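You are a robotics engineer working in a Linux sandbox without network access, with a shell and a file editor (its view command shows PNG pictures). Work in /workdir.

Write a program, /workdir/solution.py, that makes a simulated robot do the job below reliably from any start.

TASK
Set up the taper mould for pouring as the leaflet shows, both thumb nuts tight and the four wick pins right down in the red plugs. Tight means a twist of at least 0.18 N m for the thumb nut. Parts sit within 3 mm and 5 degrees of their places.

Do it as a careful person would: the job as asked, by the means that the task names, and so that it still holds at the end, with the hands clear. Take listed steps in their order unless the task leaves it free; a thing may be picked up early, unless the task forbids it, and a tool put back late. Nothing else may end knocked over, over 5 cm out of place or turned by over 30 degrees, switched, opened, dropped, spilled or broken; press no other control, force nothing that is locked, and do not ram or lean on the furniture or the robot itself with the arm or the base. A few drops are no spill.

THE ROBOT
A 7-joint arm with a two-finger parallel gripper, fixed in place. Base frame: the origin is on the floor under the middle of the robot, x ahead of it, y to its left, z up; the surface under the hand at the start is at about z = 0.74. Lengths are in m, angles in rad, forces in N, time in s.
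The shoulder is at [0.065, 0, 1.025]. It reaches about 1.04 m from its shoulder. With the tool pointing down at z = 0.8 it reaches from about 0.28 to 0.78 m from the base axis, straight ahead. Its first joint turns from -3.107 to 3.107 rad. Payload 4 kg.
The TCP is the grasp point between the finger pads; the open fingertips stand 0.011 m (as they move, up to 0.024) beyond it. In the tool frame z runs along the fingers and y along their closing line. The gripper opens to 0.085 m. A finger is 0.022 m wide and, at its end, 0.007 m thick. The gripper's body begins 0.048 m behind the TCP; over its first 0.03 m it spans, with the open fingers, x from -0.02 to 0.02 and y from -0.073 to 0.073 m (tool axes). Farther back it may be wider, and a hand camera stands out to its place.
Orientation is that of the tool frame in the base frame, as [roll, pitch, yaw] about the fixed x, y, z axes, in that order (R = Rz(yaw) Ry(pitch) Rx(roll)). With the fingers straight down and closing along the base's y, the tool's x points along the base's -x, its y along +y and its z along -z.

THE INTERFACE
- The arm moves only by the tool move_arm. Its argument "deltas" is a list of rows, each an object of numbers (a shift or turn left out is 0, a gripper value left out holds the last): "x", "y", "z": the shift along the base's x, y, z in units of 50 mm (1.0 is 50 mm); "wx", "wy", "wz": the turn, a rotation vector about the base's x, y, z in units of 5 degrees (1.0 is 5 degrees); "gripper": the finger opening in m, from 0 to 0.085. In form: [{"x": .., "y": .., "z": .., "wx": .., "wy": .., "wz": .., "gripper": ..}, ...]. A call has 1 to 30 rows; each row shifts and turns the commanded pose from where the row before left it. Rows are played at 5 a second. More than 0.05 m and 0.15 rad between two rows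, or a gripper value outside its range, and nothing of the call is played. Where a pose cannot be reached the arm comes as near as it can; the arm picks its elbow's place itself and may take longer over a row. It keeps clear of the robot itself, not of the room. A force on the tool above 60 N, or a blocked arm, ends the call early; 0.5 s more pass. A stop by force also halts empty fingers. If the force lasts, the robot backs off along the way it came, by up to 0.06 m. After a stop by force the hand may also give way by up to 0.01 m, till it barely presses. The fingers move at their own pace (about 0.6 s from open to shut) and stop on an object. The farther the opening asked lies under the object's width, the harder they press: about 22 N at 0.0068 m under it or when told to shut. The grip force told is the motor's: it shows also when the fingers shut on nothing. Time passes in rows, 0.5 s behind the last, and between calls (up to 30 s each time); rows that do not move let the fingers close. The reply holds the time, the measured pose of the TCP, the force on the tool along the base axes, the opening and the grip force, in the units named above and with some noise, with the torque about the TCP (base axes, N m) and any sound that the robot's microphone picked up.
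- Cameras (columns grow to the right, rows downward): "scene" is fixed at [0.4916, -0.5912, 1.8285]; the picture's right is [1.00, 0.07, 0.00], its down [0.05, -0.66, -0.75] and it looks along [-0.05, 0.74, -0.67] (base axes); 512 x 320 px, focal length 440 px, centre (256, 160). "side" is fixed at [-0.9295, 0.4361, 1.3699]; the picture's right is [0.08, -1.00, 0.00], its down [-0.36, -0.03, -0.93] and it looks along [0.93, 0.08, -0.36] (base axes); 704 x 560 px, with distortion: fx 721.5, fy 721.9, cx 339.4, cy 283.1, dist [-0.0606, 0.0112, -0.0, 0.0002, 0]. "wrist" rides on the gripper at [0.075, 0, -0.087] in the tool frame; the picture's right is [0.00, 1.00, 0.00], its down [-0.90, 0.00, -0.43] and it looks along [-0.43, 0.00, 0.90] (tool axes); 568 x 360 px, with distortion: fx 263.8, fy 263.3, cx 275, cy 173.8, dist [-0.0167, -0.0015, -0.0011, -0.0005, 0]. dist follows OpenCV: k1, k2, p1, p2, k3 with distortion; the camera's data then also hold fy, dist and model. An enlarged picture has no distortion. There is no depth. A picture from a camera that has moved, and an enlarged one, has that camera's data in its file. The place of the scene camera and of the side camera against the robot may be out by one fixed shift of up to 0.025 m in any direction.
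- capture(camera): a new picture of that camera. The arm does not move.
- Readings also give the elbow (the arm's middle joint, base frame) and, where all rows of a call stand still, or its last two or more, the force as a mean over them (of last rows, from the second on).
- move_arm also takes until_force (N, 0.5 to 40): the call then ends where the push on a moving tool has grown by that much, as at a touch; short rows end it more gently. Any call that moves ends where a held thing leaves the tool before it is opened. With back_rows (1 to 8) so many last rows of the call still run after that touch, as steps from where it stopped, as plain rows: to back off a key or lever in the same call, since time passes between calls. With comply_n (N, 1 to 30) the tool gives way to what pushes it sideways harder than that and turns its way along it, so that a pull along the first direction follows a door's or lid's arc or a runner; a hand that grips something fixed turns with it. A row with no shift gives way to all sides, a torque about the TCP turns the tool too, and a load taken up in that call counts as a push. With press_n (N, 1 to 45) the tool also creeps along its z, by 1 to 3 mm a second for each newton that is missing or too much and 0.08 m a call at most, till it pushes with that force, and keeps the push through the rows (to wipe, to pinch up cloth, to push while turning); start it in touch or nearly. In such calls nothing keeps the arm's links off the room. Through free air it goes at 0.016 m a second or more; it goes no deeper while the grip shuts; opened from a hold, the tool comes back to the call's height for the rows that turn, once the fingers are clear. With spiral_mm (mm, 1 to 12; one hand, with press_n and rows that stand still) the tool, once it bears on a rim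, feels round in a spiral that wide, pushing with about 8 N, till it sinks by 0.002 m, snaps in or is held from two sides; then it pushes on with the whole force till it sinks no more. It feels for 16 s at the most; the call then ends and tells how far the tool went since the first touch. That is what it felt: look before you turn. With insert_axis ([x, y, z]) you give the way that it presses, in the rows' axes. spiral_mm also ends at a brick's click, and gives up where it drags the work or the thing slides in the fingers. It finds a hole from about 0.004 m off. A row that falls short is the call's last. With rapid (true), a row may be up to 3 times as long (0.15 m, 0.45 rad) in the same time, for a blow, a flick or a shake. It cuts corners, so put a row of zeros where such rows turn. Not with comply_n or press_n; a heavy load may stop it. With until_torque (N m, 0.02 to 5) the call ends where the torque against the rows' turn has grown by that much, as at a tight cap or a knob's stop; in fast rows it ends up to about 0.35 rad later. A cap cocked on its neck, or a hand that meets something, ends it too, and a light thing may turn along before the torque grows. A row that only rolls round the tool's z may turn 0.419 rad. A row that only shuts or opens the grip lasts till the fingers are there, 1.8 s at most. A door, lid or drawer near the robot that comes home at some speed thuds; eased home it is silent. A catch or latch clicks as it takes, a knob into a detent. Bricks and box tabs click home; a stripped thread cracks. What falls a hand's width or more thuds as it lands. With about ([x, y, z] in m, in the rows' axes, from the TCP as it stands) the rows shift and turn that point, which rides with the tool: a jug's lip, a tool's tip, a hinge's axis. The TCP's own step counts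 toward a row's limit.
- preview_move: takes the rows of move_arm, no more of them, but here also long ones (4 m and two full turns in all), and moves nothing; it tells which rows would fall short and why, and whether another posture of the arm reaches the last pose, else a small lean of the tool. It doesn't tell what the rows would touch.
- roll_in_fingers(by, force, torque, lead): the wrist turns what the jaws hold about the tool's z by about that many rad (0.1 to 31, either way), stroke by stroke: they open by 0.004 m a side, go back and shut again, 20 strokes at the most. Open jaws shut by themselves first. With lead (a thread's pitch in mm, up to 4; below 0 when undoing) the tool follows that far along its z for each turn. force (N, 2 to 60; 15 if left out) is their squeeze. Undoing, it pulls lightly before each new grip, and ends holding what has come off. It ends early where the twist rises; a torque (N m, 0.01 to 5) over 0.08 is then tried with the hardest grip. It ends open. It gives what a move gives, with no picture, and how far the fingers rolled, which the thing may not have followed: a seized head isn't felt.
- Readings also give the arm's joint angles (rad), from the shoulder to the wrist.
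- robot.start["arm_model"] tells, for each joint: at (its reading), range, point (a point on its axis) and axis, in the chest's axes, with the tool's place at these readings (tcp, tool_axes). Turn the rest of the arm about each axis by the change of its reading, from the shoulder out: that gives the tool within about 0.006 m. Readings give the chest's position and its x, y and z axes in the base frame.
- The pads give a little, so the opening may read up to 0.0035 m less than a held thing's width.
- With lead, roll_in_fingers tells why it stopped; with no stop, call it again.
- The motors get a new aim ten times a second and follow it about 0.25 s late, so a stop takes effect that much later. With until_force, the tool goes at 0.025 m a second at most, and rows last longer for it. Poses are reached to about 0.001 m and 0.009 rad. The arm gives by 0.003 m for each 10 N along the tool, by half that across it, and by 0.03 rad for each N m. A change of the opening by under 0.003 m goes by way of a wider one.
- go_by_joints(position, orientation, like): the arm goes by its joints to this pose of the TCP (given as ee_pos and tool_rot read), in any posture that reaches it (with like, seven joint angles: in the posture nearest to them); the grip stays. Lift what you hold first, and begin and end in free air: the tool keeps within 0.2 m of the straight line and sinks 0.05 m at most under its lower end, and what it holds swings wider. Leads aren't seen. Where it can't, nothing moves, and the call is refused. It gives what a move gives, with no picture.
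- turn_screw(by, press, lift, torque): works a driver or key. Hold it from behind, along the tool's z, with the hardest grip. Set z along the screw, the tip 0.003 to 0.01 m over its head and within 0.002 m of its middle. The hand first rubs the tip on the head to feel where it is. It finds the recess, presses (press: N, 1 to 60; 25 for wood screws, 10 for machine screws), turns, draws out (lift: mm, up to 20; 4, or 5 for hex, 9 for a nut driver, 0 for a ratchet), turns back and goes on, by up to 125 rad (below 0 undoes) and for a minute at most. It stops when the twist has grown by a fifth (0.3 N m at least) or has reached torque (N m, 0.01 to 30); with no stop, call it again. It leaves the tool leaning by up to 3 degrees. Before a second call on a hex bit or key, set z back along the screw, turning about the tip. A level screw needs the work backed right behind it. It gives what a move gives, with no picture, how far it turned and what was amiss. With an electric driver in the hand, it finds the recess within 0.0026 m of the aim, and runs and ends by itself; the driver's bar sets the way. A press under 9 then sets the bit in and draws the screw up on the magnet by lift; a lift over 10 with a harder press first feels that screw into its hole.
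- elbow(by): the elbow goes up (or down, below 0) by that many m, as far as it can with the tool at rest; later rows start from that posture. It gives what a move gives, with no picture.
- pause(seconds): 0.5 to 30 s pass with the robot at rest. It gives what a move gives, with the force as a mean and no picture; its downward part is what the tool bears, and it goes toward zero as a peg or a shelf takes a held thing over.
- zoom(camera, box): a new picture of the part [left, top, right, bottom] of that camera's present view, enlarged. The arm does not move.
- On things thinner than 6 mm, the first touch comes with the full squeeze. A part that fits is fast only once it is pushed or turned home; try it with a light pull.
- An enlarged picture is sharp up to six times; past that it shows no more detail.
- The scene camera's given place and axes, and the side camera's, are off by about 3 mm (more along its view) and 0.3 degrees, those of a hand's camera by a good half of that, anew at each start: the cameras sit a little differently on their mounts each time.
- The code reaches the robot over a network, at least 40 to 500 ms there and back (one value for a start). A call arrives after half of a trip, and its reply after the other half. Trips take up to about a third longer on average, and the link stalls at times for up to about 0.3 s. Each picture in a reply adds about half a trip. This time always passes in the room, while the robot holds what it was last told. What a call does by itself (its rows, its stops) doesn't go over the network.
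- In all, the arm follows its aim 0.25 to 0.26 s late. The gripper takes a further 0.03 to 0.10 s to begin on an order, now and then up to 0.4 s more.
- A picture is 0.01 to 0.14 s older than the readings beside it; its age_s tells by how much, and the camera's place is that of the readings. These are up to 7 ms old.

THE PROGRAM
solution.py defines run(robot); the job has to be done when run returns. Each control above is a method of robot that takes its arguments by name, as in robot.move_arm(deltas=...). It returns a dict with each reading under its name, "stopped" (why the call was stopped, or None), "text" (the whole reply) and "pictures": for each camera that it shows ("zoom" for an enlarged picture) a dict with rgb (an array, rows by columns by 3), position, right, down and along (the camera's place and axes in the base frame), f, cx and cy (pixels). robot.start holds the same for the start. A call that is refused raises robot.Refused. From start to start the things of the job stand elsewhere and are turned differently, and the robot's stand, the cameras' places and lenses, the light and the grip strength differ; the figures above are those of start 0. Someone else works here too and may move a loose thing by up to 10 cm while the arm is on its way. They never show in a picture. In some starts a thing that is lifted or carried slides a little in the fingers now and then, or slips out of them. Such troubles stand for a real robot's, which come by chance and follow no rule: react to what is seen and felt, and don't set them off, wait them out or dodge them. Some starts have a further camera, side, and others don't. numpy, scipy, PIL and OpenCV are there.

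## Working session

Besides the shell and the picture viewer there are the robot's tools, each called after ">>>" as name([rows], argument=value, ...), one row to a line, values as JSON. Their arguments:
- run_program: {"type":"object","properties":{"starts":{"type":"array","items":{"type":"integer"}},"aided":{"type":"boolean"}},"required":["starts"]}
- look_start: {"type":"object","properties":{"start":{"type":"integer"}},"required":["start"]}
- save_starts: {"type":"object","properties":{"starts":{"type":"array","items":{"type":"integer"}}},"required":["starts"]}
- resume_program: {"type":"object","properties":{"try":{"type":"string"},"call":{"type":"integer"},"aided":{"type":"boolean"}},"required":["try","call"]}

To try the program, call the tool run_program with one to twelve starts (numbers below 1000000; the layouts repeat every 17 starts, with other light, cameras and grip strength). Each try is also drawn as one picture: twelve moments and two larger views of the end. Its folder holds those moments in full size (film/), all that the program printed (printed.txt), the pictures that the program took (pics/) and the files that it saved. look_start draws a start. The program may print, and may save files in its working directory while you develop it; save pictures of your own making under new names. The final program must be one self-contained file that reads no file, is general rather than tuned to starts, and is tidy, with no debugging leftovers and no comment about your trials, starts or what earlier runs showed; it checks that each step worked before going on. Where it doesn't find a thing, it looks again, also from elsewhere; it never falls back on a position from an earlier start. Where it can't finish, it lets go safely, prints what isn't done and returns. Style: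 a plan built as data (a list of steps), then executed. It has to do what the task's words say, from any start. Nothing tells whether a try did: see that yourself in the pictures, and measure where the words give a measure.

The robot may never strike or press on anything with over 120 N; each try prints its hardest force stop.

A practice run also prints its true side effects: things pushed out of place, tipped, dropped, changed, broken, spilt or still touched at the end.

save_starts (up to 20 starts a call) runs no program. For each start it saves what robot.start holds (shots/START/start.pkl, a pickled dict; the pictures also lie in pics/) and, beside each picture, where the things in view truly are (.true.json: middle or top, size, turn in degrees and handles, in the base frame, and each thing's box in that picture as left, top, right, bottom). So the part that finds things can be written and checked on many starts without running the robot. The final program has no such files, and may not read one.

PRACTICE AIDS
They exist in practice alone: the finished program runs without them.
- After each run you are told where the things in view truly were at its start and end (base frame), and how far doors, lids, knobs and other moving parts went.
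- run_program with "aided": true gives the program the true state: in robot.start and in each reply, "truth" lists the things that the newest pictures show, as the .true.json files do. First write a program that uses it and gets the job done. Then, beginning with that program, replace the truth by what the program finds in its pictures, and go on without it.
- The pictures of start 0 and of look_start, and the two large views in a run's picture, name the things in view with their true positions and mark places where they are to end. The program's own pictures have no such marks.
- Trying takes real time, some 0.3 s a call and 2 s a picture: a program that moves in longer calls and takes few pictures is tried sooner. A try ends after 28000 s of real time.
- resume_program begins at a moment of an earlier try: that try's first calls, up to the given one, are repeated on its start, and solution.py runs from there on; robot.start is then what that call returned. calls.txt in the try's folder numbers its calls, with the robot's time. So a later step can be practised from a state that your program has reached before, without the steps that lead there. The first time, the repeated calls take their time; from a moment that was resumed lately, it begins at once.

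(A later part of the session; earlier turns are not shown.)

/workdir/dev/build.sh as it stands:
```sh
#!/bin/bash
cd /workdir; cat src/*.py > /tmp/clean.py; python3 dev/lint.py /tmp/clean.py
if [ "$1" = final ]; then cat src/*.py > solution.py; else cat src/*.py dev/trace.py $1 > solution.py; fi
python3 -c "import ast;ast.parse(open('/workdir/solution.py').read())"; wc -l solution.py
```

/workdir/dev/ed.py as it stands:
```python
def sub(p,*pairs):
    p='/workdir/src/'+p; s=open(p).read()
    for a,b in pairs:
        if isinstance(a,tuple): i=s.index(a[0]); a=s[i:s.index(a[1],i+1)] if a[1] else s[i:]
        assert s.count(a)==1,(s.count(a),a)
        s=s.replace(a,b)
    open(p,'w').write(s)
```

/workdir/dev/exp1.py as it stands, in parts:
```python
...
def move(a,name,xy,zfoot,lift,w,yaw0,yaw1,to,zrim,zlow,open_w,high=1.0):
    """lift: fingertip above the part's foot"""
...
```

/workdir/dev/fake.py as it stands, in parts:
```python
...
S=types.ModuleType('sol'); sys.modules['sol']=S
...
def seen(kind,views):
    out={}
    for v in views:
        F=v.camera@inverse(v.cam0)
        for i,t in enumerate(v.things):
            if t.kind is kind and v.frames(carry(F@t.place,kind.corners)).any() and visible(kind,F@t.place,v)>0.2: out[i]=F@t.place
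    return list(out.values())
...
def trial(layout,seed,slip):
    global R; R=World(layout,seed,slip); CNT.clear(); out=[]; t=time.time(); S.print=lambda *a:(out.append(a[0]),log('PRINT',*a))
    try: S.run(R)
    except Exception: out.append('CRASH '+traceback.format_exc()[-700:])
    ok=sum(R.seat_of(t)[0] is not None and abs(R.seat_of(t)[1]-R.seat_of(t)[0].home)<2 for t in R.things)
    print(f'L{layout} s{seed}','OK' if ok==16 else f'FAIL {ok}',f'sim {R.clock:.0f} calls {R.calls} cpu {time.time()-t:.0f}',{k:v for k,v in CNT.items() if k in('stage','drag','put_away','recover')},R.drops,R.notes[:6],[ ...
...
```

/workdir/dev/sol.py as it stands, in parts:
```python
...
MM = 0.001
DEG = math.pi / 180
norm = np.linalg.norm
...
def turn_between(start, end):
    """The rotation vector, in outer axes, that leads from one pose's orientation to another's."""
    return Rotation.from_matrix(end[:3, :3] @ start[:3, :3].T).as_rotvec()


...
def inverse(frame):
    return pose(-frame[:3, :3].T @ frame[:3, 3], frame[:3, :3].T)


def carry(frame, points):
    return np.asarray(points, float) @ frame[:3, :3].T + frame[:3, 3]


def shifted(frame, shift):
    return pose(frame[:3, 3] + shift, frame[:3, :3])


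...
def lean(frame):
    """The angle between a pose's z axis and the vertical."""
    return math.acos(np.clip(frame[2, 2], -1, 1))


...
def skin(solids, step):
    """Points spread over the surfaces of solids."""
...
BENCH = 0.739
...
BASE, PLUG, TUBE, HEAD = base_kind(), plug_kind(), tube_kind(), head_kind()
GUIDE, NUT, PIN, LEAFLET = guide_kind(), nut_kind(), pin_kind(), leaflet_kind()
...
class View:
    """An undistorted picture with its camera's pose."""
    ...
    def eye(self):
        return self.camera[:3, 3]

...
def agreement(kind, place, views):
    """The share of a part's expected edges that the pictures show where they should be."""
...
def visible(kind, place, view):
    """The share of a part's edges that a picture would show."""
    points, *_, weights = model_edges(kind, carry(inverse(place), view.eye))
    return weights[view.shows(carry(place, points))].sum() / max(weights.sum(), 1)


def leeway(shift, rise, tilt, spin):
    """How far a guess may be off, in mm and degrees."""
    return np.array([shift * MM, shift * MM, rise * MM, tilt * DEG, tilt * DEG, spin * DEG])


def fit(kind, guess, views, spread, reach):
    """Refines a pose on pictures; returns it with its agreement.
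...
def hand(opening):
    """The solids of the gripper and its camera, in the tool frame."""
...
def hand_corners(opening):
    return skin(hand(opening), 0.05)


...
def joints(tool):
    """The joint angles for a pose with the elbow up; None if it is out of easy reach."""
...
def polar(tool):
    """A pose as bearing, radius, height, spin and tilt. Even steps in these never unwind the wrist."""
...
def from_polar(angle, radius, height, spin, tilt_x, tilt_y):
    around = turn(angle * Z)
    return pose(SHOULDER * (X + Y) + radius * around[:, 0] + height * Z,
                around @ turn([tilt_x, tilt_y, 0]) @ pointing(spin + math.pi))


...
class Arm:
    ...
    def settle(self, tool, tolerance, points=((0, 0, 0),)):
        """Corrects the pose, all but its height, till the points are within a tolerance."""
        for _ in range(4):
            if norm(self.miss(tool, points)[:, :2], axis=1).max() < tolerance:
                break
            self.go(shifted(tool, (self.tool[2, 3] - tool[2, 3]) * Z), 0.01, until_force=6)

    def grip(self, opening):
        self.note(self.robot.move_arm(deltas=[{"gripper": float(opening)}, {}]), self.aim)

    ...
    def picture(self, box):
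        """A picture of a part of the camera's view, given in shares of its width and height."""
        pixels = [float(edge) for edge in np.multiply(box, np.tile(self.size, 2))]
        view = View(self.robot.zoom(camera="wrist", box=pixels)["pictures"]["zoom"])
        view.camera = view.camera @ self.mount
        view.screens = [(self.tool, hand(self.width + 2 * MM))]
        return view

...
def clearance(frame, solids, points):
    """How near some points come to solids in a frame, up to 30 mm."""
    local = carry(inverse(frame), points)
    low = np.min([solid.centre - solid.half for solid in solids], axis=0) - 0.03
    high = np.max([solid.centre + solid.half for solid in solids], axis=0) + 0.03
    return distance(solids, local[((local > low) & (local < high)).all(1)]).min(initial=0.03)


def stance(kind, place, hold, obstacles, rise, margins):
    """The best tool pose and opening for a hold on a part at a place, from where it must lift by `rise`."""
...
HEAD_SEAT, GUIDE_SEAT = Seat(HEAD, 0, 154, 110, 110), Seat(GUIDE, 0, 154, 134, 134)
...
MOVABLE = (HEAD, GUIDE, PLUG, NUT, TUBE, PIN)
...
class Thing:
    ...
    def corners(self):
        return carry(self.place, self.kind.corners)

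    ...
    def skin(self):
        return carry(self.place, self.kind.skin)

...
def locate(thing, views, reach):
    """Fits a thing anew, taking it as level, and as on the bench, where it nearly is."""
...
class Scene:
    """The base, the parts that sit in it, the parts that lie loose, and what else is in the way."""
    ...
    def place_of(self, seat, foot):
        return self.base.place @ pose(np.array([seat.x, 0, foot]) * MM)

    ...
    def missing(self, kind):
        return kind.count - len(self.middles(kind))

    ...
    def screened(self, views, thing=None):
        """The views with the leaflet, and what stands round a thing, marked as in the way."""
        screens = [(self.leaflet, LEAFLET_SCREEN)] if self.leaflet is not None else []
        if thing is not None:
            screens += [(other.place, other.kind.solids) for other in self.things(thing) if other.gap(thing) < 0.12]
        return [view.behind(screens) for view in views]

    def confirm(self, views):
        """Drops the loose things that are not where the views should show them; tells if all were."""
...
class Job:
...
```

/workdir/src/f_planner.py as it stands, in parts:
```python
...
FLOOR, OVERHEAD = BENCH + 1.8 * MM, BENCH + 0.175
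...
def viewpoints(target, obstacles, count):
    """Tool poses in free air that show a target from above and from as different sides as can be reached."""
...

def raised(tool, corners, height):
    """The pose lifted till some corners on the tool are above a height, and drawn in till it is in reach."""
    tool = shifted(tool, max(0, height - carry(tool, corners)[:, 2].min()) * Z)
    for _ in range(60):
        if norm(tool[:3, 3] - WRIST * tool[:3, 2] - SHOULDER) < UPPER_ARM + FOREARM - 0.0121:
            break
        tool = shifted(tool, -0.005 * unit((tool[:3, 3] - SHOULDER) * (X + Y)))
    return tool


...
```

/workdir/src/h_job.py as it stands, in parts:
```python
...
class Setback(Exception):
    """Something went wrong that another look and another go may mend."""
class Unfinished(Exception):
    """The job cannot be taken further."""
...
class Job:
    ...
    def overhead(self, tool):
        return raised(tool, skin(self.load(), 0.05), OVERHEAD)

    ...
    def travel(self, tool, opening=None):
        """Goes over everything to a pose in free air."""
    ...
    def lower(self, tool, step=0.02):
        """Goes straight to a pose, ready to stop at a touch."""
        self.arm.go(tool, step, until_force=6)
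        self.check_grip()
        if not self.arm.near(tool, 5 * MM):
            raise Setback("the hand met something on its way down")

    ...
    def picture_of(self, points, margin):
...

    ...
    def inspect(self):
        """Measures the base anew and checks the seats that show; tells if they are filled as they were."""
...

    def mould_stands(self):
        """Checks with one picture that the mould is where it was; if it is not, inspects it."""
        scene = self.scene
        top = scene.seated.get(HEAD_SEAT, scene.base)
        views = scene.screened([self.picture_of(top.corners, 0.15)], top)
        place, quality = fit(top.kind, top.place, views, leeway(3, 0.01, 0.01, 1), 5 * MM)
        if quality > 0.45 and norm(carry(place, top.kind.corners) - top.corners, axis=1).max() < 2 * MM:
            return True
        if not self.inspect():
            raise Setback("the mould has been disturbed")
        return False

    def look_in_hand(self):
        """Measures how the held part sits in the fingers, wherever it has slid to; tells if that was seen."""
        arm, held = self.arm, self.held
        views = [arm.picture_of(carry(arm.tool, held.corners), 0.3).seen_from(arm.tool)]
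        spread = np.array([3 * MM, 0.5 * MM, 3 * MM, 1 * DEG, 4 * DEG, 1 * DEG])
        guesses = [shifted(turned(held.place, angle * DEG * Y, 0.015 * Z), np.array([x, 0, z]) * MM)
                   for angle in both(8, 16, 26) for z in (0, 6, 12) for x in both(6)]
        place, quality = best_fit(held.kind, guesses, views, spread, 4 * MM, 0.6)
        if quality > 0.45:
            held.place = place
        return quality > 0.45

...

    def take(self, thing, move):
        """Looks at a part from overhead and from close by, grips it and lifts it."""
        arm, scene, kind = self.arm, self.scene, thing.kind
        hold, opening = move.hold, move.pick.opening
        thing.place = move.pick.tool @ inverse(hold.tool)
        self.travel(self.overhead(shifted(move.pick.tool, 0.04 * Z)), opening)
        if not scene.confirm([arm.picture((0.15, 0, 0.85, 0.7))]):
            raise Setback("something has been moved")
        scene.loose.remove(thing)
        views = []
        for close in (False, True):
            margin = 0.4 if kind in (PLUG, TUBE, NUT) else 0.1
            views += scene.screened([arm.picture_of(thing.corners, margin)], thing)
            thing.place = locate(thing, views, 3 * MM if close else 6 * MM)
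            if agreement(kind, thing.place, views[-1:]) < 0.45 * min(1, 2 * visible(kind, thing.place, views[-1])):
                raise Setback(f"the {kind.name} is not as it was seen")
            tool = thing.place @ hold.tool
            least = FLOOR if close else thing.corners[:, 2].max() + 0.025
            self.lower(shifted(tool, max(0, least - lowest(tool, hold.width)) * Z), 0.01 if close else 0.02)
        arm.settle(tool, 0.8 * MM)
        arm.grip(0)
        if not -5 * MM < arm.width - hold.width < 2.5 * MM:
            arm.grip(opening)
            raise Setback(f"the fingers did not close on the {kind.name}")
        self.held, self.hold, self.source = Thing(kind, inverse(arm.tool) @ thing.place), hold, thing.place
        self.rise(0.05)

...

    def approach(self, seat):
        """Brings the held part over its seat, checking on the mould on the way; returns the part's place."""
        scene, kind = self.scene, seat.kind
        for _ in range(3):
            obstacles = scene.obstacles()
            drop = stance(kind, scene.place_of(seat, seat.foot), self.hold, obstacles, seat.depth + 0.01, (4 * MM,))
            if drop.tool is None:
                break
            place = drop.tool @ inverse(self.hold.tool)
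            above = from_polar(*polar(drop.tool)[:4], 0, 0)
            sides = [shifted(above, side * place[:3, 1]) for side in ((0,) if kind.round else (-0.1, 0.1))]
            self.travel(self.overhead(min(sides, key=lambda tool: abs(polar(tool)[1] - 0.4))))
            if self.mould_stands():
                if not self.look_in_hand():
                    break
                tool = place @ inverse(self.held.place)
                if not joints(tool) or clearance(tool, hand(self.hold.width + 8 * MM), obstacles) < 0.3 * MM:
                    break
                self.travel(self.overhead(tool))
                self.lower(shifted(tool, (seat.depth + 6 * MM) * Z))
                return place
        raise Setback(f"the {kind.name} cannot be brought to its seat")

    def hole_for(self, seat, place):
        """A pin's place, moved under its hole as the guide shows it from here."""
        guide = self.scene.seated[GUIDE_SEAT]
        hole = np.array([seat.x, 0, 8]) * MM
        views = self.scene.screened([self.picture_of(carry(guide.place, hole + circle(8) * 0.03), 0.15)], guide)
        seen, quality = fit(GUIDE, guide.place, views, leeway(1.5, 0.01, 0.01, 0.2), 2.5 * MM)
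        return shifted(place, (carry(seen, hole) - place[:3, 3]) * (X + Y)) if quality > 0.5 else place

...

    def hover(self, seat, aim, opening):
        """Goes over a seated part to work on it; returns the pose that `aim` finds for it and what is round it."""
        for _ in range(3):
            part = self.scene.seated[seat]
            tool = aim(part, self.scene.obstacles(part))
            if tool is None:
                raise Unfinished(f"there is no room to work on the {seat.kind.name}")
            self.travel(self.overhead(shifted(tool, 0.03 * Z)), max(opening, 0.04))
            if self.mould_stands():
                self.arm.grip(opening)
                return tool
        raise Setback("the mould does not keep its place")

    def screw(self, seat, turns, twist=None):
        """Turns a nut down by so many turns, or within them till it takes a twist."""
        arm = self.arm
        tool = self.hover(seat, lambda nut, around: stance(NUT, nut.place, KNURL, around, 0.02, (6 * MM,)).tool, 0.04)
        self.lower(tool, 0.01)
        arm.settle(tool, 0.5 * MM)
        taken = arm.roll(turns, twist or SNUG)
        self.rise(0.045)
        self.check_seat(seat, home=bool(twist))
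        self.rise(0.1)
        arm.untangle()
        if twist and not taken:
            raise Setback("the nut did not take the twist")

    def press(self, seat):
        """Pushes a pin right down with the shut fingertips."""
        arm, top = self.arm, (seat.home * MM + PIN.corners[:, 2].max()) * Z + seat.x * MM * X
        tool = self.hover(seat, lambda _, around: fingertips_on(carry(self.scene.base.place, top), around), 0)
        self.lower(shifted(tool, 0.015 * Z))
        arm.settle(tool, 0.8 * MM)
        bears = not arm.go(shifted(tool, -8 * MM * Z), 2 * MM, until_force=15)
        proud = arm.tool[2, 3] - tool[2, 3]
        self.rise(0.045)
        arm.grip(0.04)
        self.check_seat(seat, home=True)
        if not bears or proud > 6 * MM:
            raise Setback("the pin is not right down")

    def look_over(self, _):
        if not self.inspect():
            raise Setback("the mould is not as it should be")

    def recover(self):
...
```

```bash
cd /workdir/dev && python3 - <<'E'
from ed import sub
sub('h_job.py',
(("    def mould_stands(self):","    def look_in_hand("),'''    def check_mould(self):
        """Checks with one picture that the mould is where it was; if that does not show, inspects it."""
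        scene = self.scene
        top = scene.seated.get(HEAD_SEAT, scene.base)
        views = scene.screened([self.picture_of(top.corners, 0.15)], top)
        place, quality = fit(top.kind, top.place, views, leeway(3, 0.01, 0.01, 1), 5 * MM)
        if quality < 0.5 or norm(carry(place, top.kind.corners) - top.corners, axis=1).max() > 2 * MM:
            self.look_over()

'''),
(("    def approach(self, seat):","    def hole_for("),'''    def seating(self, seat):
        """The tool pose that has the held part in a seat, were it held as planned."""
        place, obstacles = self.scene.place_of(seat, seat.foot), self.scene.obstacles()
        tool = stance(seat.kind, place, self.hold, obstacles, seat.depth + 0.01, (4 * MM,)).tool
        if tool is None:
            raise Setback(f"the {seat.kind.name} cannot be brought to its seat")
        return tool

    def approach(self, seat):
        """Brings the held part over its seat, checking on the mould on the way; returns the part's place."""
        above = from_polar(*polar(self.seating(seat))[:4], 0, 0)
        aside = 0 if seat.kind.round else 0.1 * self.scene.base.place[:3, 1]  # a bar would hide the mould
        self.travel(self.overhead(min(shifted(above, aside), shifted(above, -aside),
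                                      key=lambda tool: abs(polar(tool)[1] - 0.4))))
        self.check_mould()
        place, seen = self.seating(seat) @ inverse(self.hold.tool), self.look_in_hand()
        tool = place @ inverse(self.held.place)
        room = clearance(tool, hand(self.hold.width + 8 * MM), self.scene.obstacles())
        if not seen or not joints(tool) or room < 0.3 * MM:
            raise Setback(f"the {seat.kind.name} sits badly in the fingers")
        self.travel(self.overhead(tool))
        self.lower(shifted(tool, (seat.depth + 6 * MM) * Z))
        return place

'''),
(("    def hover(self, seat","    def screw("),'''    def hover(self, seat, aim):
        """Goes over a seated part to work on it; returns the pose that `aim` finds for it among the obstacles."""
        def go_over():
            part = self.scene.seated[seat]
            tool = aim(part, self.scene.obstacles(part))
            if tool is None:
                raise Unfinished(f"there is no room to work on the {seat.kind.name}")
            self.travel(self.overhead(shifted(tool, 0.03 * Z)), 0.04)
            return tool

        go_over()
        self.check_mould()
        return go_over()

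'''),
("KNURL, around, 0.02, (6 * MM,)).tool, 0.04)","KNURL, around, 0.02, (7 * MM,)).tool)"),
("carry(self.scene.base.place, top), around), 0)\n","carry(self.scene.base.place, top), around))\n        arm.grip(0)\n"),
("""    def look_over(self, _):
        if not self.inspect():
            raise Setback("the mould is not as it should be")
""","""    def look_over(self, _=None):
        if not self.inspect():
            raise Setback("the mould has been disturbed")
"""))
E
./build.sh final | grep -v "unused local"; (timeout 550 python3 fake.py 6,1,5 0 0 > /tmp/a.txt 2>&1 & timeout 550 python3 fake.py 0,15,10 0 0 > /tmp/b.txt 2>&1; wait); cat /tmp/a.txt /tmp/b.txt
```

```text
1833 solution.py
L6 s0 OK sim 1207 calls 479 cpu 116 {'stage': 1} [] [] []
L1 s0 OK sim 1221 calls 496 cpu 118 {'stage': 3} [] [] []
L5 s0 OK sim 1334 calls 541 cpu 166 {'stage': 5} [] [] []
L0 s0 OK sim 1201 calls 477 cpu 122 {'stage': 1} [] [] []
L15 s0 OK sim 1378 calls 551 cpu 134 {'stage': 3, 'recover': 1} [] [] ['tube 4 on its plug: the tube is not as it was seen']
L10 s0 OK sim 1177 calls 464 cpu 113 {} [] [] []
```

```bash
cd /workdir/dev && (nice timeout 560 python3 fake.py 6,0,8 1 0.25 > /tmp/a.txt 2>&1 &) ; (nice timeout 560 python3 fake.py 1,15,2 2 0.25 > /tmp/b.txt 2>&1 &) ; cat > trace.py <<'E'


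# ---- development only ----
import pickle as _pk, time as _tm, traceback as _tb
np.set_printoptions(precision=1,suppress=True,linewidth=200,sign=' ',floatmode='fixed')
_F=open('trace.txt','w'); _N=[0]; _T={}; _FITS=[]; _CH=[]; _Q=[0,0]; _JOB=[None]
def _log(*a): print(*a,file=_F,flush=True)
_NAMES={'base':'mould base','plug':'tip plug','tube':'mould tube','head':'pouring head','guide':'pin guide','pin':'wick pin','nut':'thumb nut'}
class _Proxy:
    def __init__(s,r): s._r=r; s.start=r.start; s.Refused=r.Refused; _T['t']=r.start.get('truth',[])
    def __getattr__(s,name):
        def call(**k):
            try: r=getattr(s._r,name)(**k)
            except s.Refused as e: _log('   REFUSED',name,str(e)[:150]); raise
            _N[0]+=1
            if r.get('truth'): _T['t']=r['truth']
            if name=='zoom': r['pictures']['zoom']['n']=_N[0]
            else:
                o={a:b for a,b in k.items() if a not in('deltas','position','orientation','like','insert_axis')}
                snd=[l for l in r['text'].split('\n') if 'sound' in l or 'hear' in l or 'first touch' in l or 'rolled' in l]
                _log('   #%d t%.0f %s[%d] %s p'%(_N[0],r.get('clock',0),name[:4],len(k.get('deltas',[])),o or ''),np.array(r['ee_pos'])*1e3,'F',np.array(r['wrist_force']),'w%.1f'%(r['gripper_width']*1e3),'j3 %.1f j7 %.1f'%(r['joint angles'][2],r['joint angles'][6]),(r['stopped'] or '')[:110],*snd)
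                if name[:4]=='roll':
                    _log('      moment',np.array(r['moment'])*100)
                    if not isinstance(r.get('fingers rolled'),float): _log('KEYS',{a:b for a,b in r.items() if a not in('text','truth')}); r['fingers rolled']=float(r['text'].split('fingers rolled:')[1].split()[0])
            return r
        return call
_vi=View.__init__
def _vinit(s,p): _vi(s,p); s.n=p.get('n')
View.__init__=_vinit
def _tell(kind=None): _log('   truth',[(t['name'].split()[-1],*[round(c*1e3) for c in t['centre']],t.get('tilt')) for t in _T['t'] if kind is None or t['name']==_NAMES[kind.name]])
def _wrap(cls,name,quiet=False):
    f=getattr(cls,name)
    def g(*a,**k):
        t=_tm.process_time()
        if not quiet: _log('>',name,*[(x.kind.name,x.x) for x in a if isinstance(x,Seat)],*[(x.kind.name,(x.middle*1e3).round().tolist(),round(lean(x.place)/DEG)) for x in a if isinstance(x,Thing)],*['cost %.1f tilt %.0f/%.0f open %.0f'%(x.cost,180-lean(x.pick.tool)/DEG,180-lean(x.drop.tool)/DEG,x.pick.opening*1e3) for x in a if isinstance(x,Transfer)])
        _Q[0]+=quiet
        try: return f(*a,**k)
        except (Setback,Unfinished) as e:
            if not getattr(e,'told',0): _log('!!',type(e).__name__,e); e.told=1
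            raise
        finally:
            _Q[0]-=quiet
            if name in('screw','press') and _T['t']: _tell()
            if name=='begin' and a[0].scene:
                c=a[0].scene; _pk.dump(dict(base=c.base.place,things=[(t.kind.name,t.place) for t in c.loose],fixtures=c.fixtures,spots=c.spots,leaflet=c.leaflet,outline=c.outline),open('scene.pkl','wb'))
    setattr(cls,name,g)
for _n in 'begin search study take set_in set_down stage drag let_go approach check_mould put_away look_in_hand hole_for check_seat recover fetch inspect screw press find_base leave'.split(): _wrap(Job,_n)
_wrap(Chart,'find',True); _wrap(Chart,'examine',True)
def _vs(views): return [(v.n,v.camera,[(a,[tuple(x) for x in b]) for a,b in v.screens]) for v in views]
def _chart(name):
    f=getattr(Chart,name)
    def g(s,kind,*a,**k):
        t=_tm.process_time(); r=f(s,kind,*a,**k)
        _log('    ',name,kind.name,'pics',s.views[0].n,s.views[-1].n,'c%d'%len(_CH),'cpu%.0f'%(_tm.process_time()-t),*['q%.2f %s l%.0f e%s;'%(q,(carry(p,kind.middle)*1e3).round(),lean(p)/DEG,_err(kind,p)) for p,q in (r[:a[0]+1] if name=='find' else [r]) if p is not None])
        _CH.append((name,kind.name,a,k,s.low+s.span/2,s.span/2,s.bench,_vs(s.views),r,_T['t'])); return r
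    setattr(Chart,name,g)
_chart('find'); _chart('examine')
def _truth(kind,place):
    mid=carry(place,(kind.skin.max(0)+kind.skin.min(0))/2)
    c=[np.array(t['centre']) for t in _T['t'] if t['name']==_NAMES.get(kind.name)]
    return (mid-min(c,key=lambda x:norm(x-mid)))*1e3 if c else ''
def _err(kind,p): e=_truth(kind,p); return round(float(norm(e))) if len(e) else ''
_fit=fit
def fit(kind,guess,views,spread,reach):
    p,q=_fit(kind,guess,views,spread,reach)
    if not _Q[0]:
        inhand=p[2,3]<0.5; w=_JOB[0].arm.tool@p if inhand else p
        if not _Q[1] or q<0.5:
            _log('     fit',kind.name,'pics',[v.n for v in views][-3:],'q%.2f'%q,'d',(carry(p,kind.middle)-carry(guess,kind.middle))*1e3,'rot',turn_between(guess,p)/DEG,'foot%.1f'%((w[2,3]-BENCH)*1e3),'err',_truth(kind,w),'i%d'%len(_FITS))
            _FITS.append((kind.name,guess,p,spread,reach,_vs(views)))
    return p,q
_cf=Scene.confirm
def _confirm(s,v):
    _Q[1]=1
    try: return _cf(s,v)
    finally: _Q[1]=0
Scene.confirm=_confirm
_ts=Job.take_stock
def _take_stock(j,*a,**k):
    r=_ts(j,*a,**k); s=j.scene; _log('   stock missing',[(k.name,s.missing(k)) for k in MOVABLE if s.missing(k)],'leaflet',s.leaflet is not None,[(t.kind.name,_err(t.kind,t.place),round(lean(t.place)/DEG)) for t in s.loose]); return r
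Job.take_stock=_take_stock
_cal=calibrate
def calibrate(kind,guess,views):
    m,p,q=_cal(kind,guess,views); _log('   calib',len(views),m[:3,3]*1e3,turn_between(np.eye(4),m)/DEG*10,'q%.2f'%q,'err',_truth(kind,p)); return m,p,q
_ji=Job.__init__
def _jinit(s,r): _ji(s,r); _JOB[0]=s
Job.__init__=_jinit
_run=run
def run(robot):
    t=_tm.time()
    try: _run(_Proxy(robot))
    except Exception: _log(_tb.format_exc()); print(_tb.format_exc()[-600:])
    finally:
        _pk.dump(_FITS,open('fits.pkl','wb')); _pk.dump(_CH,open('charts.pkl','wb'))
        print('calls',_N[0],'real %.0f cpu %.0f'%(_tm.time()-t,_tm.process_time()))
E
sleep 500; cat /tmp/a.txt /tmp/b.txt
```

```text
L6 s1 FAIL 7 sim 2653 calls 1207 cpu 230 {'recover': 25, 'stage': 26} ['tube', 'moved guide'] [] ['tube 4 on its plug: the tube is not as it was seen', 'tube 4 on its plug: the tube is not as it was seen', 'tube 4 on its plug: the tube is not as it was seen', 'tube 4 on its plug: the tube is not as it was seen', 'tube 4 on its plug: the tube is not as it was seen']
L0 s1 FAIL 7 sim 2585 calls 1186 cpu 233 {'recover': 25, 'stage': 25} ['plug', 'tube', 'moved tube'] [] ['tube 4 on its plug: the tube is not as it was seen', 'tube 4 on its plug: the tube is not as it was seen', 'tube 4 on its plug: the tube is not as it was seen', 'tube 4 on its plug: the tube is not as it was seen', 'tube 4 on its plug: the tube is not as it was seen']
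L1 s2 FAIL 7 sim 3244 calls 1486 cpu 459 {'recover': 25, 'stage': 30} ['plug', 'moved tube', 'plug', 'plug', 'plug', 'plug', 'plug', 'plug', 'plug', 'plug', 'plug', 'tube', 'tube', 'tube', 'moved nut', 'tube', 'tube', 'moved nut', 'moved head'] [] ['tube 2 on its plug: something has been moved', 'tube 4 on its plug: the tube is not as it was seen', 'tube 4 on its plug: the tube is not as it was seen', 'tube 4 on its plug: the tube is not as it was seen', 'tube 4 on its plug: the tube is not as it was seen']
```

```bash
cd /workdir/dev; pgrep -af fake.py; cat > /tmp/d1.py <<'E'
import sys; sys.path.insert(0,'/workdir/dev')
import fake; from fake import *
fake.V=True
_tk=S.Job.take
def tk(s,thing,move):
    try: return _tk(s,thing,move)
    except S.Setback as e:
        if 'not as' in str(e):
            tb=e.__traceback__
            while tb.tb_next: tb=tb.tb_next
            L=tb.tb_frame.f_locals; print('close',L['close'],'vis',[visible(thing.kind,thing.place,v) for v in L['views']],thing.place,[t.place for t in fake.R.things if norm(t.middle-thing.middle)<0.02],move.hold, s.arm.tool); raise SystemExit
        raise
S.Job.take=tk
trial(6,1,0.25)
E
timeout 500 python3 /tmp/d1.py | tail -24
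```

```text
> recover
> study ('tube', [350.0, 417.0, 752.0], 90)
> fetch ('tube', 23)
> take ('tube', [478.0, 333.0, 784.0], 0) (np.float64(0.0), 0, 0)
> fetch ('tube', -69)
> stage ('tube', [764.0, 305.0, 784.0], 0)
> take ('tube', [764.0, 305.0, 784.0], 0) (np.float64(1.2), 15, 15)
> take ('tube', [480.0, 490.0, 784.0], 0) (np.float64(0.0), 0, 0)
> fetch ('tube', 69)
> stage ('tube', [350.0, 417.0, 752.0], 90)
> take ('tube', [350.0, 417.0, 752.0], 90) (np.float64(8.6), 45, 45)
close False vis [np.float64(0.14377682403433475)] [[ 0.00  0.10  0.99  0.31]
 [ 0.00 -0.99  0.10  0.41]
 [ 1.00  0.00 -0.00  0.75]
 [ 0.00  0.00  0.00  1.00]] [array([[-0.00,  0.10, -0.99,  0.40],
       [-0.00, -0.99, -0.10,  0.42],
       [-1.00,  0.00,  0.00,  0.75],
       [ 0.00,  0.00,  0.00,  1.00]])] Hold(tool=array([[-0.71,  0.00, -0.71,  0.01],
       [ 0.00,  1.00,  0.00,  0.00],
       [ 0.71,  0.00, -0.71,  0.09],
       [ 0.00,  0.00,  0.00,  1.00]]), width=np.float64(0.0256), cost=np.float64(0.3500000000000013), square=False) [[ 0.70  0.10 -0.70  0.40]
 [ 0.07 -0.99 -0.07  0.42]
 [-0.71 -0.00 -0.71  0.94]
 [ 0.00  0.00  0.00  1.00]]
```

```bash
cd /workdir/dev && python3 - <<'E'
from ed import sub
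sub('h_job.py',
(("    def take(self, thing, move):","        arm.settle(tool, 0.8 * MM)\n        arm.grip(0)\n        if not -5"),'''    def sight(self, thing, views, reach):
        """Adds a picture of a part to the views, and locates the part on them."""
        kind = thing.kind
        margin = 0.4 if kind in (PLUG, TUBE, NUT) else 0.1
        views += self.scene.screened([self.arm.picture_of(thing.corners, margin)], thing)
        thing.place = locate(thing, views, reach)
        if agreement(kind, thing.place, views[-1:]) < 0.45 * min(1, 2 * visible(kind, thing.place, views[-1])):
            raise Setback(f"the {kind.name} is not as it was seen")

    def take(self, thing, move):
        """Looks at a part from overhead and from close by, grips it and lifts it."""
        arm, scene, kind = self.arm, self.scene, thing.kind
        hold, opening, views = move.hold, move.pick.opening, []
        thing.place = move.pick.tool @ inverse(hold.tool)
        above = self.overhead(shifted(move.pick.tool, 0.04 * Z))
        lookouts = viewpoints(thing.middle, scene.obstacles(), 1) if lean(above) < 160 * DEG else []
        self.travel((lookouts or [above])[0], opening)
        if not scene.confirm([arm.picture((0.15, 0, 0.85, 0.7))]):
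            raise Setback("something has been moved")
        scene.loose.remove(thing)
        self.sight(thing, views, 6 * MM)
        if lookouts:
            self.travel(above)
        self.lower(lifted(thing.place @ hold.tool, hand_corners(hold.width), thing.corners[:, 2].max() + 0.025))
        self.sight(thing, views, 3 * MM)
        tool = lifted(thing.place @ hold.tool, hand_corners(hold.width), FLOOR)
        self.lower(tool, 0.01)
'''))
sub('f_planner.py',('''def raised(tool, corners, height):
    """The pose lifted till some corners on the tool are above a height, and drawn in till it is in reach."""
    tool = shifted(tool, max(0, height - carry(tool, corners)[:, 2].min()) * Z)
''','''def lifted(tool, corners, height):
    """The pose lifted till some corners on the tool are above a height."""
    return shifted(tool, max(0, height - carry(tool, corners)[:, 2].min()) * Z)


def raised(tool, corners, height):
    """The pose lifted above a height, and drawn in till it is in reach."""
    tool = lifted(tool, corners, height)
'''))
E
sed -i 's/visible(kind,F@t.place,v)>0.2/visible(kind,F@t.place,v)>0.04/' fake.py
./build.sh | grep -v "unused local"; (timeout 560 python3 fake.py 6,0,8 1 0.25 > /tmp/a.txt 2>&1 & timeout 560 python3 fake.py 1,15,2 2 0.25 > /tmp/b.txt 2>&1; wait); cat /tmp/a.txt /tmp/b.txt
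```

```text
1941 solution.py
L6 s1 OK sim 1458 calls 590 cpu 127 {'recover': 2, 'stage': 3} ['tube', 'pin'] [] []
L0 s1 OK sim 1774 calls 735 cpu 217 {'recover': 4, 'stage': 7, 'drag': 1} ['plug', 'tube', 'nut', 'pin'] [] []
L1 s2 FAIL 11 sim 3352 calls 1428 cpu 473 {'recover': 17, 'stage': 30, 'drag': 12} ['plug', 'moved tube', 'plug', 'plug', 'plug', 'plug', 'plug', 'plug', 'tube', 'tube', 'moved guide', 'tube', 'tube', 'tube', 'tube', 'moved head', 'tube', 'tube', 'nut', 'nut'] [] ['Stopping: no nut can be made ready']
```

```bash
cd /workdir/dev && mkdir -p /tmp/fk && cp -r /workdir/src /tmp/src_017 && (nohup sh -c 'nice -n 19 python3 fake.py 1 2 0.25 v > /tmp/fk/1_2.txt 2>&1; for s in 3 4; do for l in 0 2 5 6 7 8 10 15; do nice -n 19 timeout 1500 python3 fake.py $l $s 0.25 v > /tmp/fk/${l}_$s.txt 2>&1; done; done' > /dev/null 2>&1 &)
```

```text
(no output)
```

>>> run_program(starts=[103,104,105,106,107,111,113,114,115,116,117,118], aided=true)

```text
start 103: the program ran to its end; ended at 4246 s after 1624 calls; force stops 0; side effects: none; picture: runs/017_start103/film.png
truly, at the start (base frame, m): mould base middle [0.495, 0.015, 0.817], turned 180.0 degrees; tip plug middle [0.465, 0.445, 0.752], turned -38.0 degrees; tip plug middle [0.542, 0.44, 0.752], turned -108.0 degrees; tip plug middle [0.521, 0.257, 0.752], turned -74.0 degrees; tip plug middle [0.406, 0.255, 0.752], turned 139.0 degrees; mould tube middle [0.609, 0.505, 0.785], turned -147.0 degrees; mould tube middle [0.474, 0.141, 0.785], turned -114.0 degrees; mould tube middle [0.643, 0.119, 0.785], turned -77.0 degrees; mould tube middle [0.649, 0.564, 0.785], turned 7.0 degrees; pouring head middle [0.768, 0.486, 0.752], turned 116.0 degrees; pin guide middle [0.693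, -0.192, 0.756], turned -88.0 degrees; wick pin middle [0.592, -0.102, 0.812], turned -85.0 degrees; wick pin middle [0.596, -0.152, 0.812], turned -85.0 degrees; wick pin middle [0.598, -0.201, 0.812], turned -85.0 degrees; wick pin middle [0.602, -0.251, 0.812], turned -85.0 degrees; thumb nut middle [0.451, -0.118, 0.747], turned -122.0 degrees
truly, at the end (base frame, m): mould base middle [0.495, 0.016, 0.817], turned 180.0 degrees; tip plug middle [0.472, 0.015, 0.764], turned -90.0 degrees; tip plug middle [0.564, 0.015, 0.764], turned -143.0 degrees; tip plug middle [0.518, 0.016, 0.764], turned -77.0 degrees; tip plug middle [0.426, 0.016, 0.764], turned 178.0 degrees; mould tube middle [0.426, 0.016, 0.811], turned 179.0 degrees; mould tube middle [0.518, 0.016, 0.811], turned -125.0 degrees; mould tube middle [0.472, 0.015, 0.811], turned -96.0 degrees; mould tube middle [0.564, 0.015, 0.811], turned -16.0 degrees; pouring head middle [0.495, 0.016, 0.862], turned 0.0 degrees; pin guide middle [0.495, 0.016, 0.878], turned 0.0 degrees; wick pin middle [0.466, 0.194, 0.744], turned 35.0 degrees; wick pin middle [0.442, 0.328, 0.744], turned -123.0 degrees; wick pin middle [0.501, -0.388, 0.744], turned 125.0 degrees; wick pin middle [0.462, -0.17, 0.744], turned -6.0 degrees; thumb nut middle [0.61, 0.015, 0.888], turned 127.0 degrees
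plug 4 in its socket: the plug is not as it was seen
wick pin 1 through the guide: the pin does not go in
wick pin 1 through the guide: the pin does not go in
wick pin 1 through the guide: the pin does not go in
wick pin 1 through the guide: the pin does not go in
wick pin 1 through the guide: something has been moved
wick pin 1 through the guide: something has been moved
wick pin 1 through the guide: the arm did not get there
wick pin 1 through the guide: the arm did not get there
wick pin 1 through the guide: the arm did not get there
wick pin 1 through the guide: the arm did not get there
wick pin 1 through the guide: the arm did not get there
wick pin 1 through the guide: the arm did not get there
wick pin 1 through the guide: the pin is not as it was seen
wick pin 1 through the guide: the fingers did not close on the pin
wick pin 1 through the guide: the arm did not get there
wick pin 1 through the guide: the arm did not get there
wick pin 1 through the guide: the arm did not get there
wick pin 1 through the guide: the arm did not get there
wick pin 1 through the guide: the fingers did not close on the pin
wick pin 1 through the guide: the arm did not get there
wick pin 1 through the guide: the arm did not get there
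wick pin 1 through the guide: the arm did not get there
wick pin 1 through the guide: the arm did not get there
wick pin 1 through the guide: something has been moved
wick pin 1 through the guide: the arm did not get there
Stopping: too much has gone wrong
Not done: wick pin 1 through the guide
Not done: wick pin 1 right down in its plug
Not done: wick pin 2 through the guide
Not done: wick pin 2 right down in its plug
Not done: wick pin 3 through the guide
Not done: wick pin 3 right down in its plug
Not done: wick pin 4 through the guide
Not done: wick pin 4 right down in its plug
Not done: the whole mould looked over
calls 1624 real 7326 cpu 592

start 104: the program ran to its end; ended at 2131 s after 668 calls; force stops 0; side effects: none; picture: runs/017_start104/film.png
truly, at the start (base frame, m): mould base middle [0.571, 0.151, 0.817], turned -104.0 degrees; tip plug middle [0.418, 0.489, 0.752], turned 166.0 degrees; tip plug middle [0.371, 0.435, 0.752], turned 149.0 degrees; tip plug middle [0.434, 0.359, 0.752], turned -54.0 degrees; tip plug middle [0.342, 0.234, 0.752], turned -37.0 degrees; mould tube middle [0.335, 0.374, 0.785], turned 28.0 degrees; mould tube middle [0.557, 0.34, 0.795], turned -83.0 degrees; mould tube middle [0.631, 0.48, 0.785], turned -124.0 degrees; mould tube middle [0.452, 0.125, 0.785], turned -14.0 degrees; pouring head middle [0.592, 0.6, 0.752], turned 175.0 degrees; pin guide middle [0.647, -0.152, 0.756], turned -90.0 degrees; wick pin middle [0.544, -0.066, 0.812], turned -83.0 degrees; wick pin middle [0.55, -0.116, 0.812], turned -83.0 degrees; wick pin middle [0.554, -0.165, 0.812], turned -83.0 degrees; wick pin middle [0.56, -0.214, 0.812], turned -83.0 degrees; thumb nut middle [0.479, -0.019, 0.747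], turned -98.0 degrees
truly, at the end (base frame, m): mould base middle [0.571, 0.151, 0.817], turned -104.0 degrees; tip plug middle [0.587, 0.218, 0.764], turned -164.0 degrees; tip plug middle [0.566, 0.129, 0.764], turned 117.0 degrees; tip plug middle [0.576, 0.174, 0.764], turned -29.0 degrees; tip plug middle [0.555, 0.085, 0.764], turned 12.0 degrees; mould tube middle [0.555, 0.084, 0.811], turned 19.0 degrees; mould tube middle [0.576, 0.174, 0.811], turned -87.0 degrees; mould tube middle [0.586, 0.219, 0.811], turned -111.0 degrees; mould tube middle [0.566, 0.129, 0.811], turned 0.0 degrees; pouring head middle [0.57, 0.152, 0.862], turned -104.0 degrees; pin guide middle [0.57, 0.152, 0.878], turned 76.0 degrees; wick pin middle [0.544, -0.067, 0.812], turned -83.0 degrees; wick pin middle [0.565, 0.129, 0.832], turned -26.0 degrees; wick pin middle [0.399, 0.01, 0.744], turned 30.0 degrees; wick pin middle [0.441, 0.17, 0.744], turned 176.0 degrees; thumb nut middle [0.598, 0.263, 0.888], turned -130.0 degrees
plug 4 in its socket: the plug is not as it was seen
wick pin 1 through the guide: the pin does not go in
wick pin 1 through the guide: the pin does not go in
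wick pin 2 through the guide: something has been moved
Stopping: the pin cannot be gripped
Not done: wick pin 2 through the guide
Not done: wick pin 2 right down in its plug
Not done: wick pin 3 through the guide
Not done: wick pin 3 right down in its plug
Not done: wick pin 4 through the guide
Not done: wick pin 4 right down in its plug
Not done: the whole mould looked over
calls 668 real 4481 cpu 272

start 105: the program ran to its end; ended at 4066 s after 1355 calls; force stops 0; side effects: none; picture: runs/017_start105/film.png
truly, at the start (base frame, m): mould base middle [0.427, 0.026, 0.817], turned -172.0 degrees; tip plug middle [0.551, 0.556, 0.752], turned -168.0 degrees; tip plug middle [0.475, 0.398, 0.752], turned -141.0 degrees; tip plug middle [0.495, 0.318, 0.752], turned -91.0 degrees; tip plug middle [0.514, 0.166, 0.752], turned -65.0 degrees; mould tube middle [0.445, 0.14, 0.785], turned -109.0 degrees; mould tube middle [0.604, 0.574, 0.785], turned -20.0 degrees; mould tube middle [0.41, 0.351, 0.785], turned 37.0 degrees; mould tube middle [0.639, 0.009, 0.785], turned 91.0 degrees; pouring head middle [0.624, 0.382, 0.752], turned -93.0 degrees; pin guide middle [0.632, -0.174, 0.756], turned -83.0 degrees; wick pin middle [0.532, -0.139, 0.812], turned -91.0 degrees; wick pin middle [0.531, -0.189, 0.812], turned -91.0 degrees; wick pin middle [0.528, -0.237, 0.812], turned -91.0 degrees; wick pin middle [0.527, -0.287, 0.812], turned -91.0 degrees; thumb nut middle [0.493, -0.07, 0.747], turned -79.0 degrees
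truly, at the end (base frame, m): mould base middle [0.427, 0.026, 0.817], turned -172.0 degrees; tip plug middle [0.495, 0.035, 0.764], turned 105.0 degrees; tip plug middle [0.359, 0.016, 0.764], turned 152.0 degrees; tip plug middle [0.404, 0.023, 0.764], turned -90.0 degrees; tip plug middle [0.449, 0.029, 0.764], turned -96.0 degrees; mould tube middle [0.449, 0.029, 0.811], turned -108.0 degrees; mould tube middle [0.495, 0.035, 0.811], turned -76.0 degrees; mould tube middle [0.359, 0.016, 0.811], turned 70.0 degrees; mould tube middle [0.404, 0.023, 0.811], turned 103.0 degrees; pouring head middle [0.427, 0.026, 0.862], turned -172.0 degrees; pin guide middle [0.427, 0.026, 0.878], turned 8.0 degrees; wick pin middle [0.404, 0.023, 0.832], turned -41.0 degrees; wick pin middle [0.359, 0.017, 0.832], turned 38.0 degrees; wick pin middle [0.449, 0.029, 0.832], turned -4.0 degrees; wick pin middle [0.441, 0.208, 0.744], turned -118.0 degrees; thumb nut middle [0.541, 0.041, 0.888], turned 144.0 degrees
wick pin 1 through the guide: the pin does not go in
wick pin 1 through the guide: the pin does not go in
wick pin 1 through the guide: the pin does not go in
wick pin 1 through the guide: something has been moved
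wick pin 2 through the guide: something has been moved
wick pin 2 through the guide: the pin is not as it was seen
wick pin 3 through the guide: something has been moved
wick pin 4 through the guide: something has been moved
wick pin 4 through the guide: something has been moved
wick pin 4 through the guide: something has been moved
wick pin 4 through the guide: something has been moved
wick pin 4 through the guide: something has been moved
wick pin 4 through the guide: something has been moved
Stopping: the pin cannot be gripped
Not done: wick pin 4 through the guide
Not done: wick pin 4 right down in its plug
Not done: the whole mould looked over
calls 1355 real 7451 cpu 892

start 106: the program ran to its end; ended at 4585 s after 1491 calls; force stops 0; side effects: none; picture: runs/017_start106/film.png
truly, at the start (base frame, m): mould base middle [0.407, 0.377, 0.817], turned 45.0 degrees; tip plug middle [0.096, 0.661, 0.752], turned 165.0 degrees; tip plug middle [0.097, 0.488, 0.752], turned -137.0 degrees; tip plug middle [0.182, 0.446, 0.752], turned 121.0 degrees; tip plug middle [0.235, 0.511, 0.752], turned 109.0 degrees; mould tube middle [0.335, 0.566, 0.785], turned 119.0 degrees; mould tube middle [0.385, 0.487, 0.785], turned -136.0 degrees; mould tube middle [0.132, 0.83, 0.785], turned -108.0 degrees; mould tube middle [0.237, 0.598, 0.785], turned 24.0 degrees; pouring head middle [0.288, 0.741, 0.752], turned -42.0 degrees; pin guide middle [0.711, 0.351, 0.756], turned -45.0 degrees; wick pin middle [0.565, 0.37, 0.812], turned -45.0 degrees; wick pin middle [0.6, 0.335, 0.812], turned -45.0 degrees; wick pin middle [0.633, 0.299, 0.812], turned -45.0 degrees; wick pin middle [0.669, 0.263, 0.812], turned -45.0 degrees; thumb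 nut middle [0.45, 0.26, 0.747], turned 18.0 degrees
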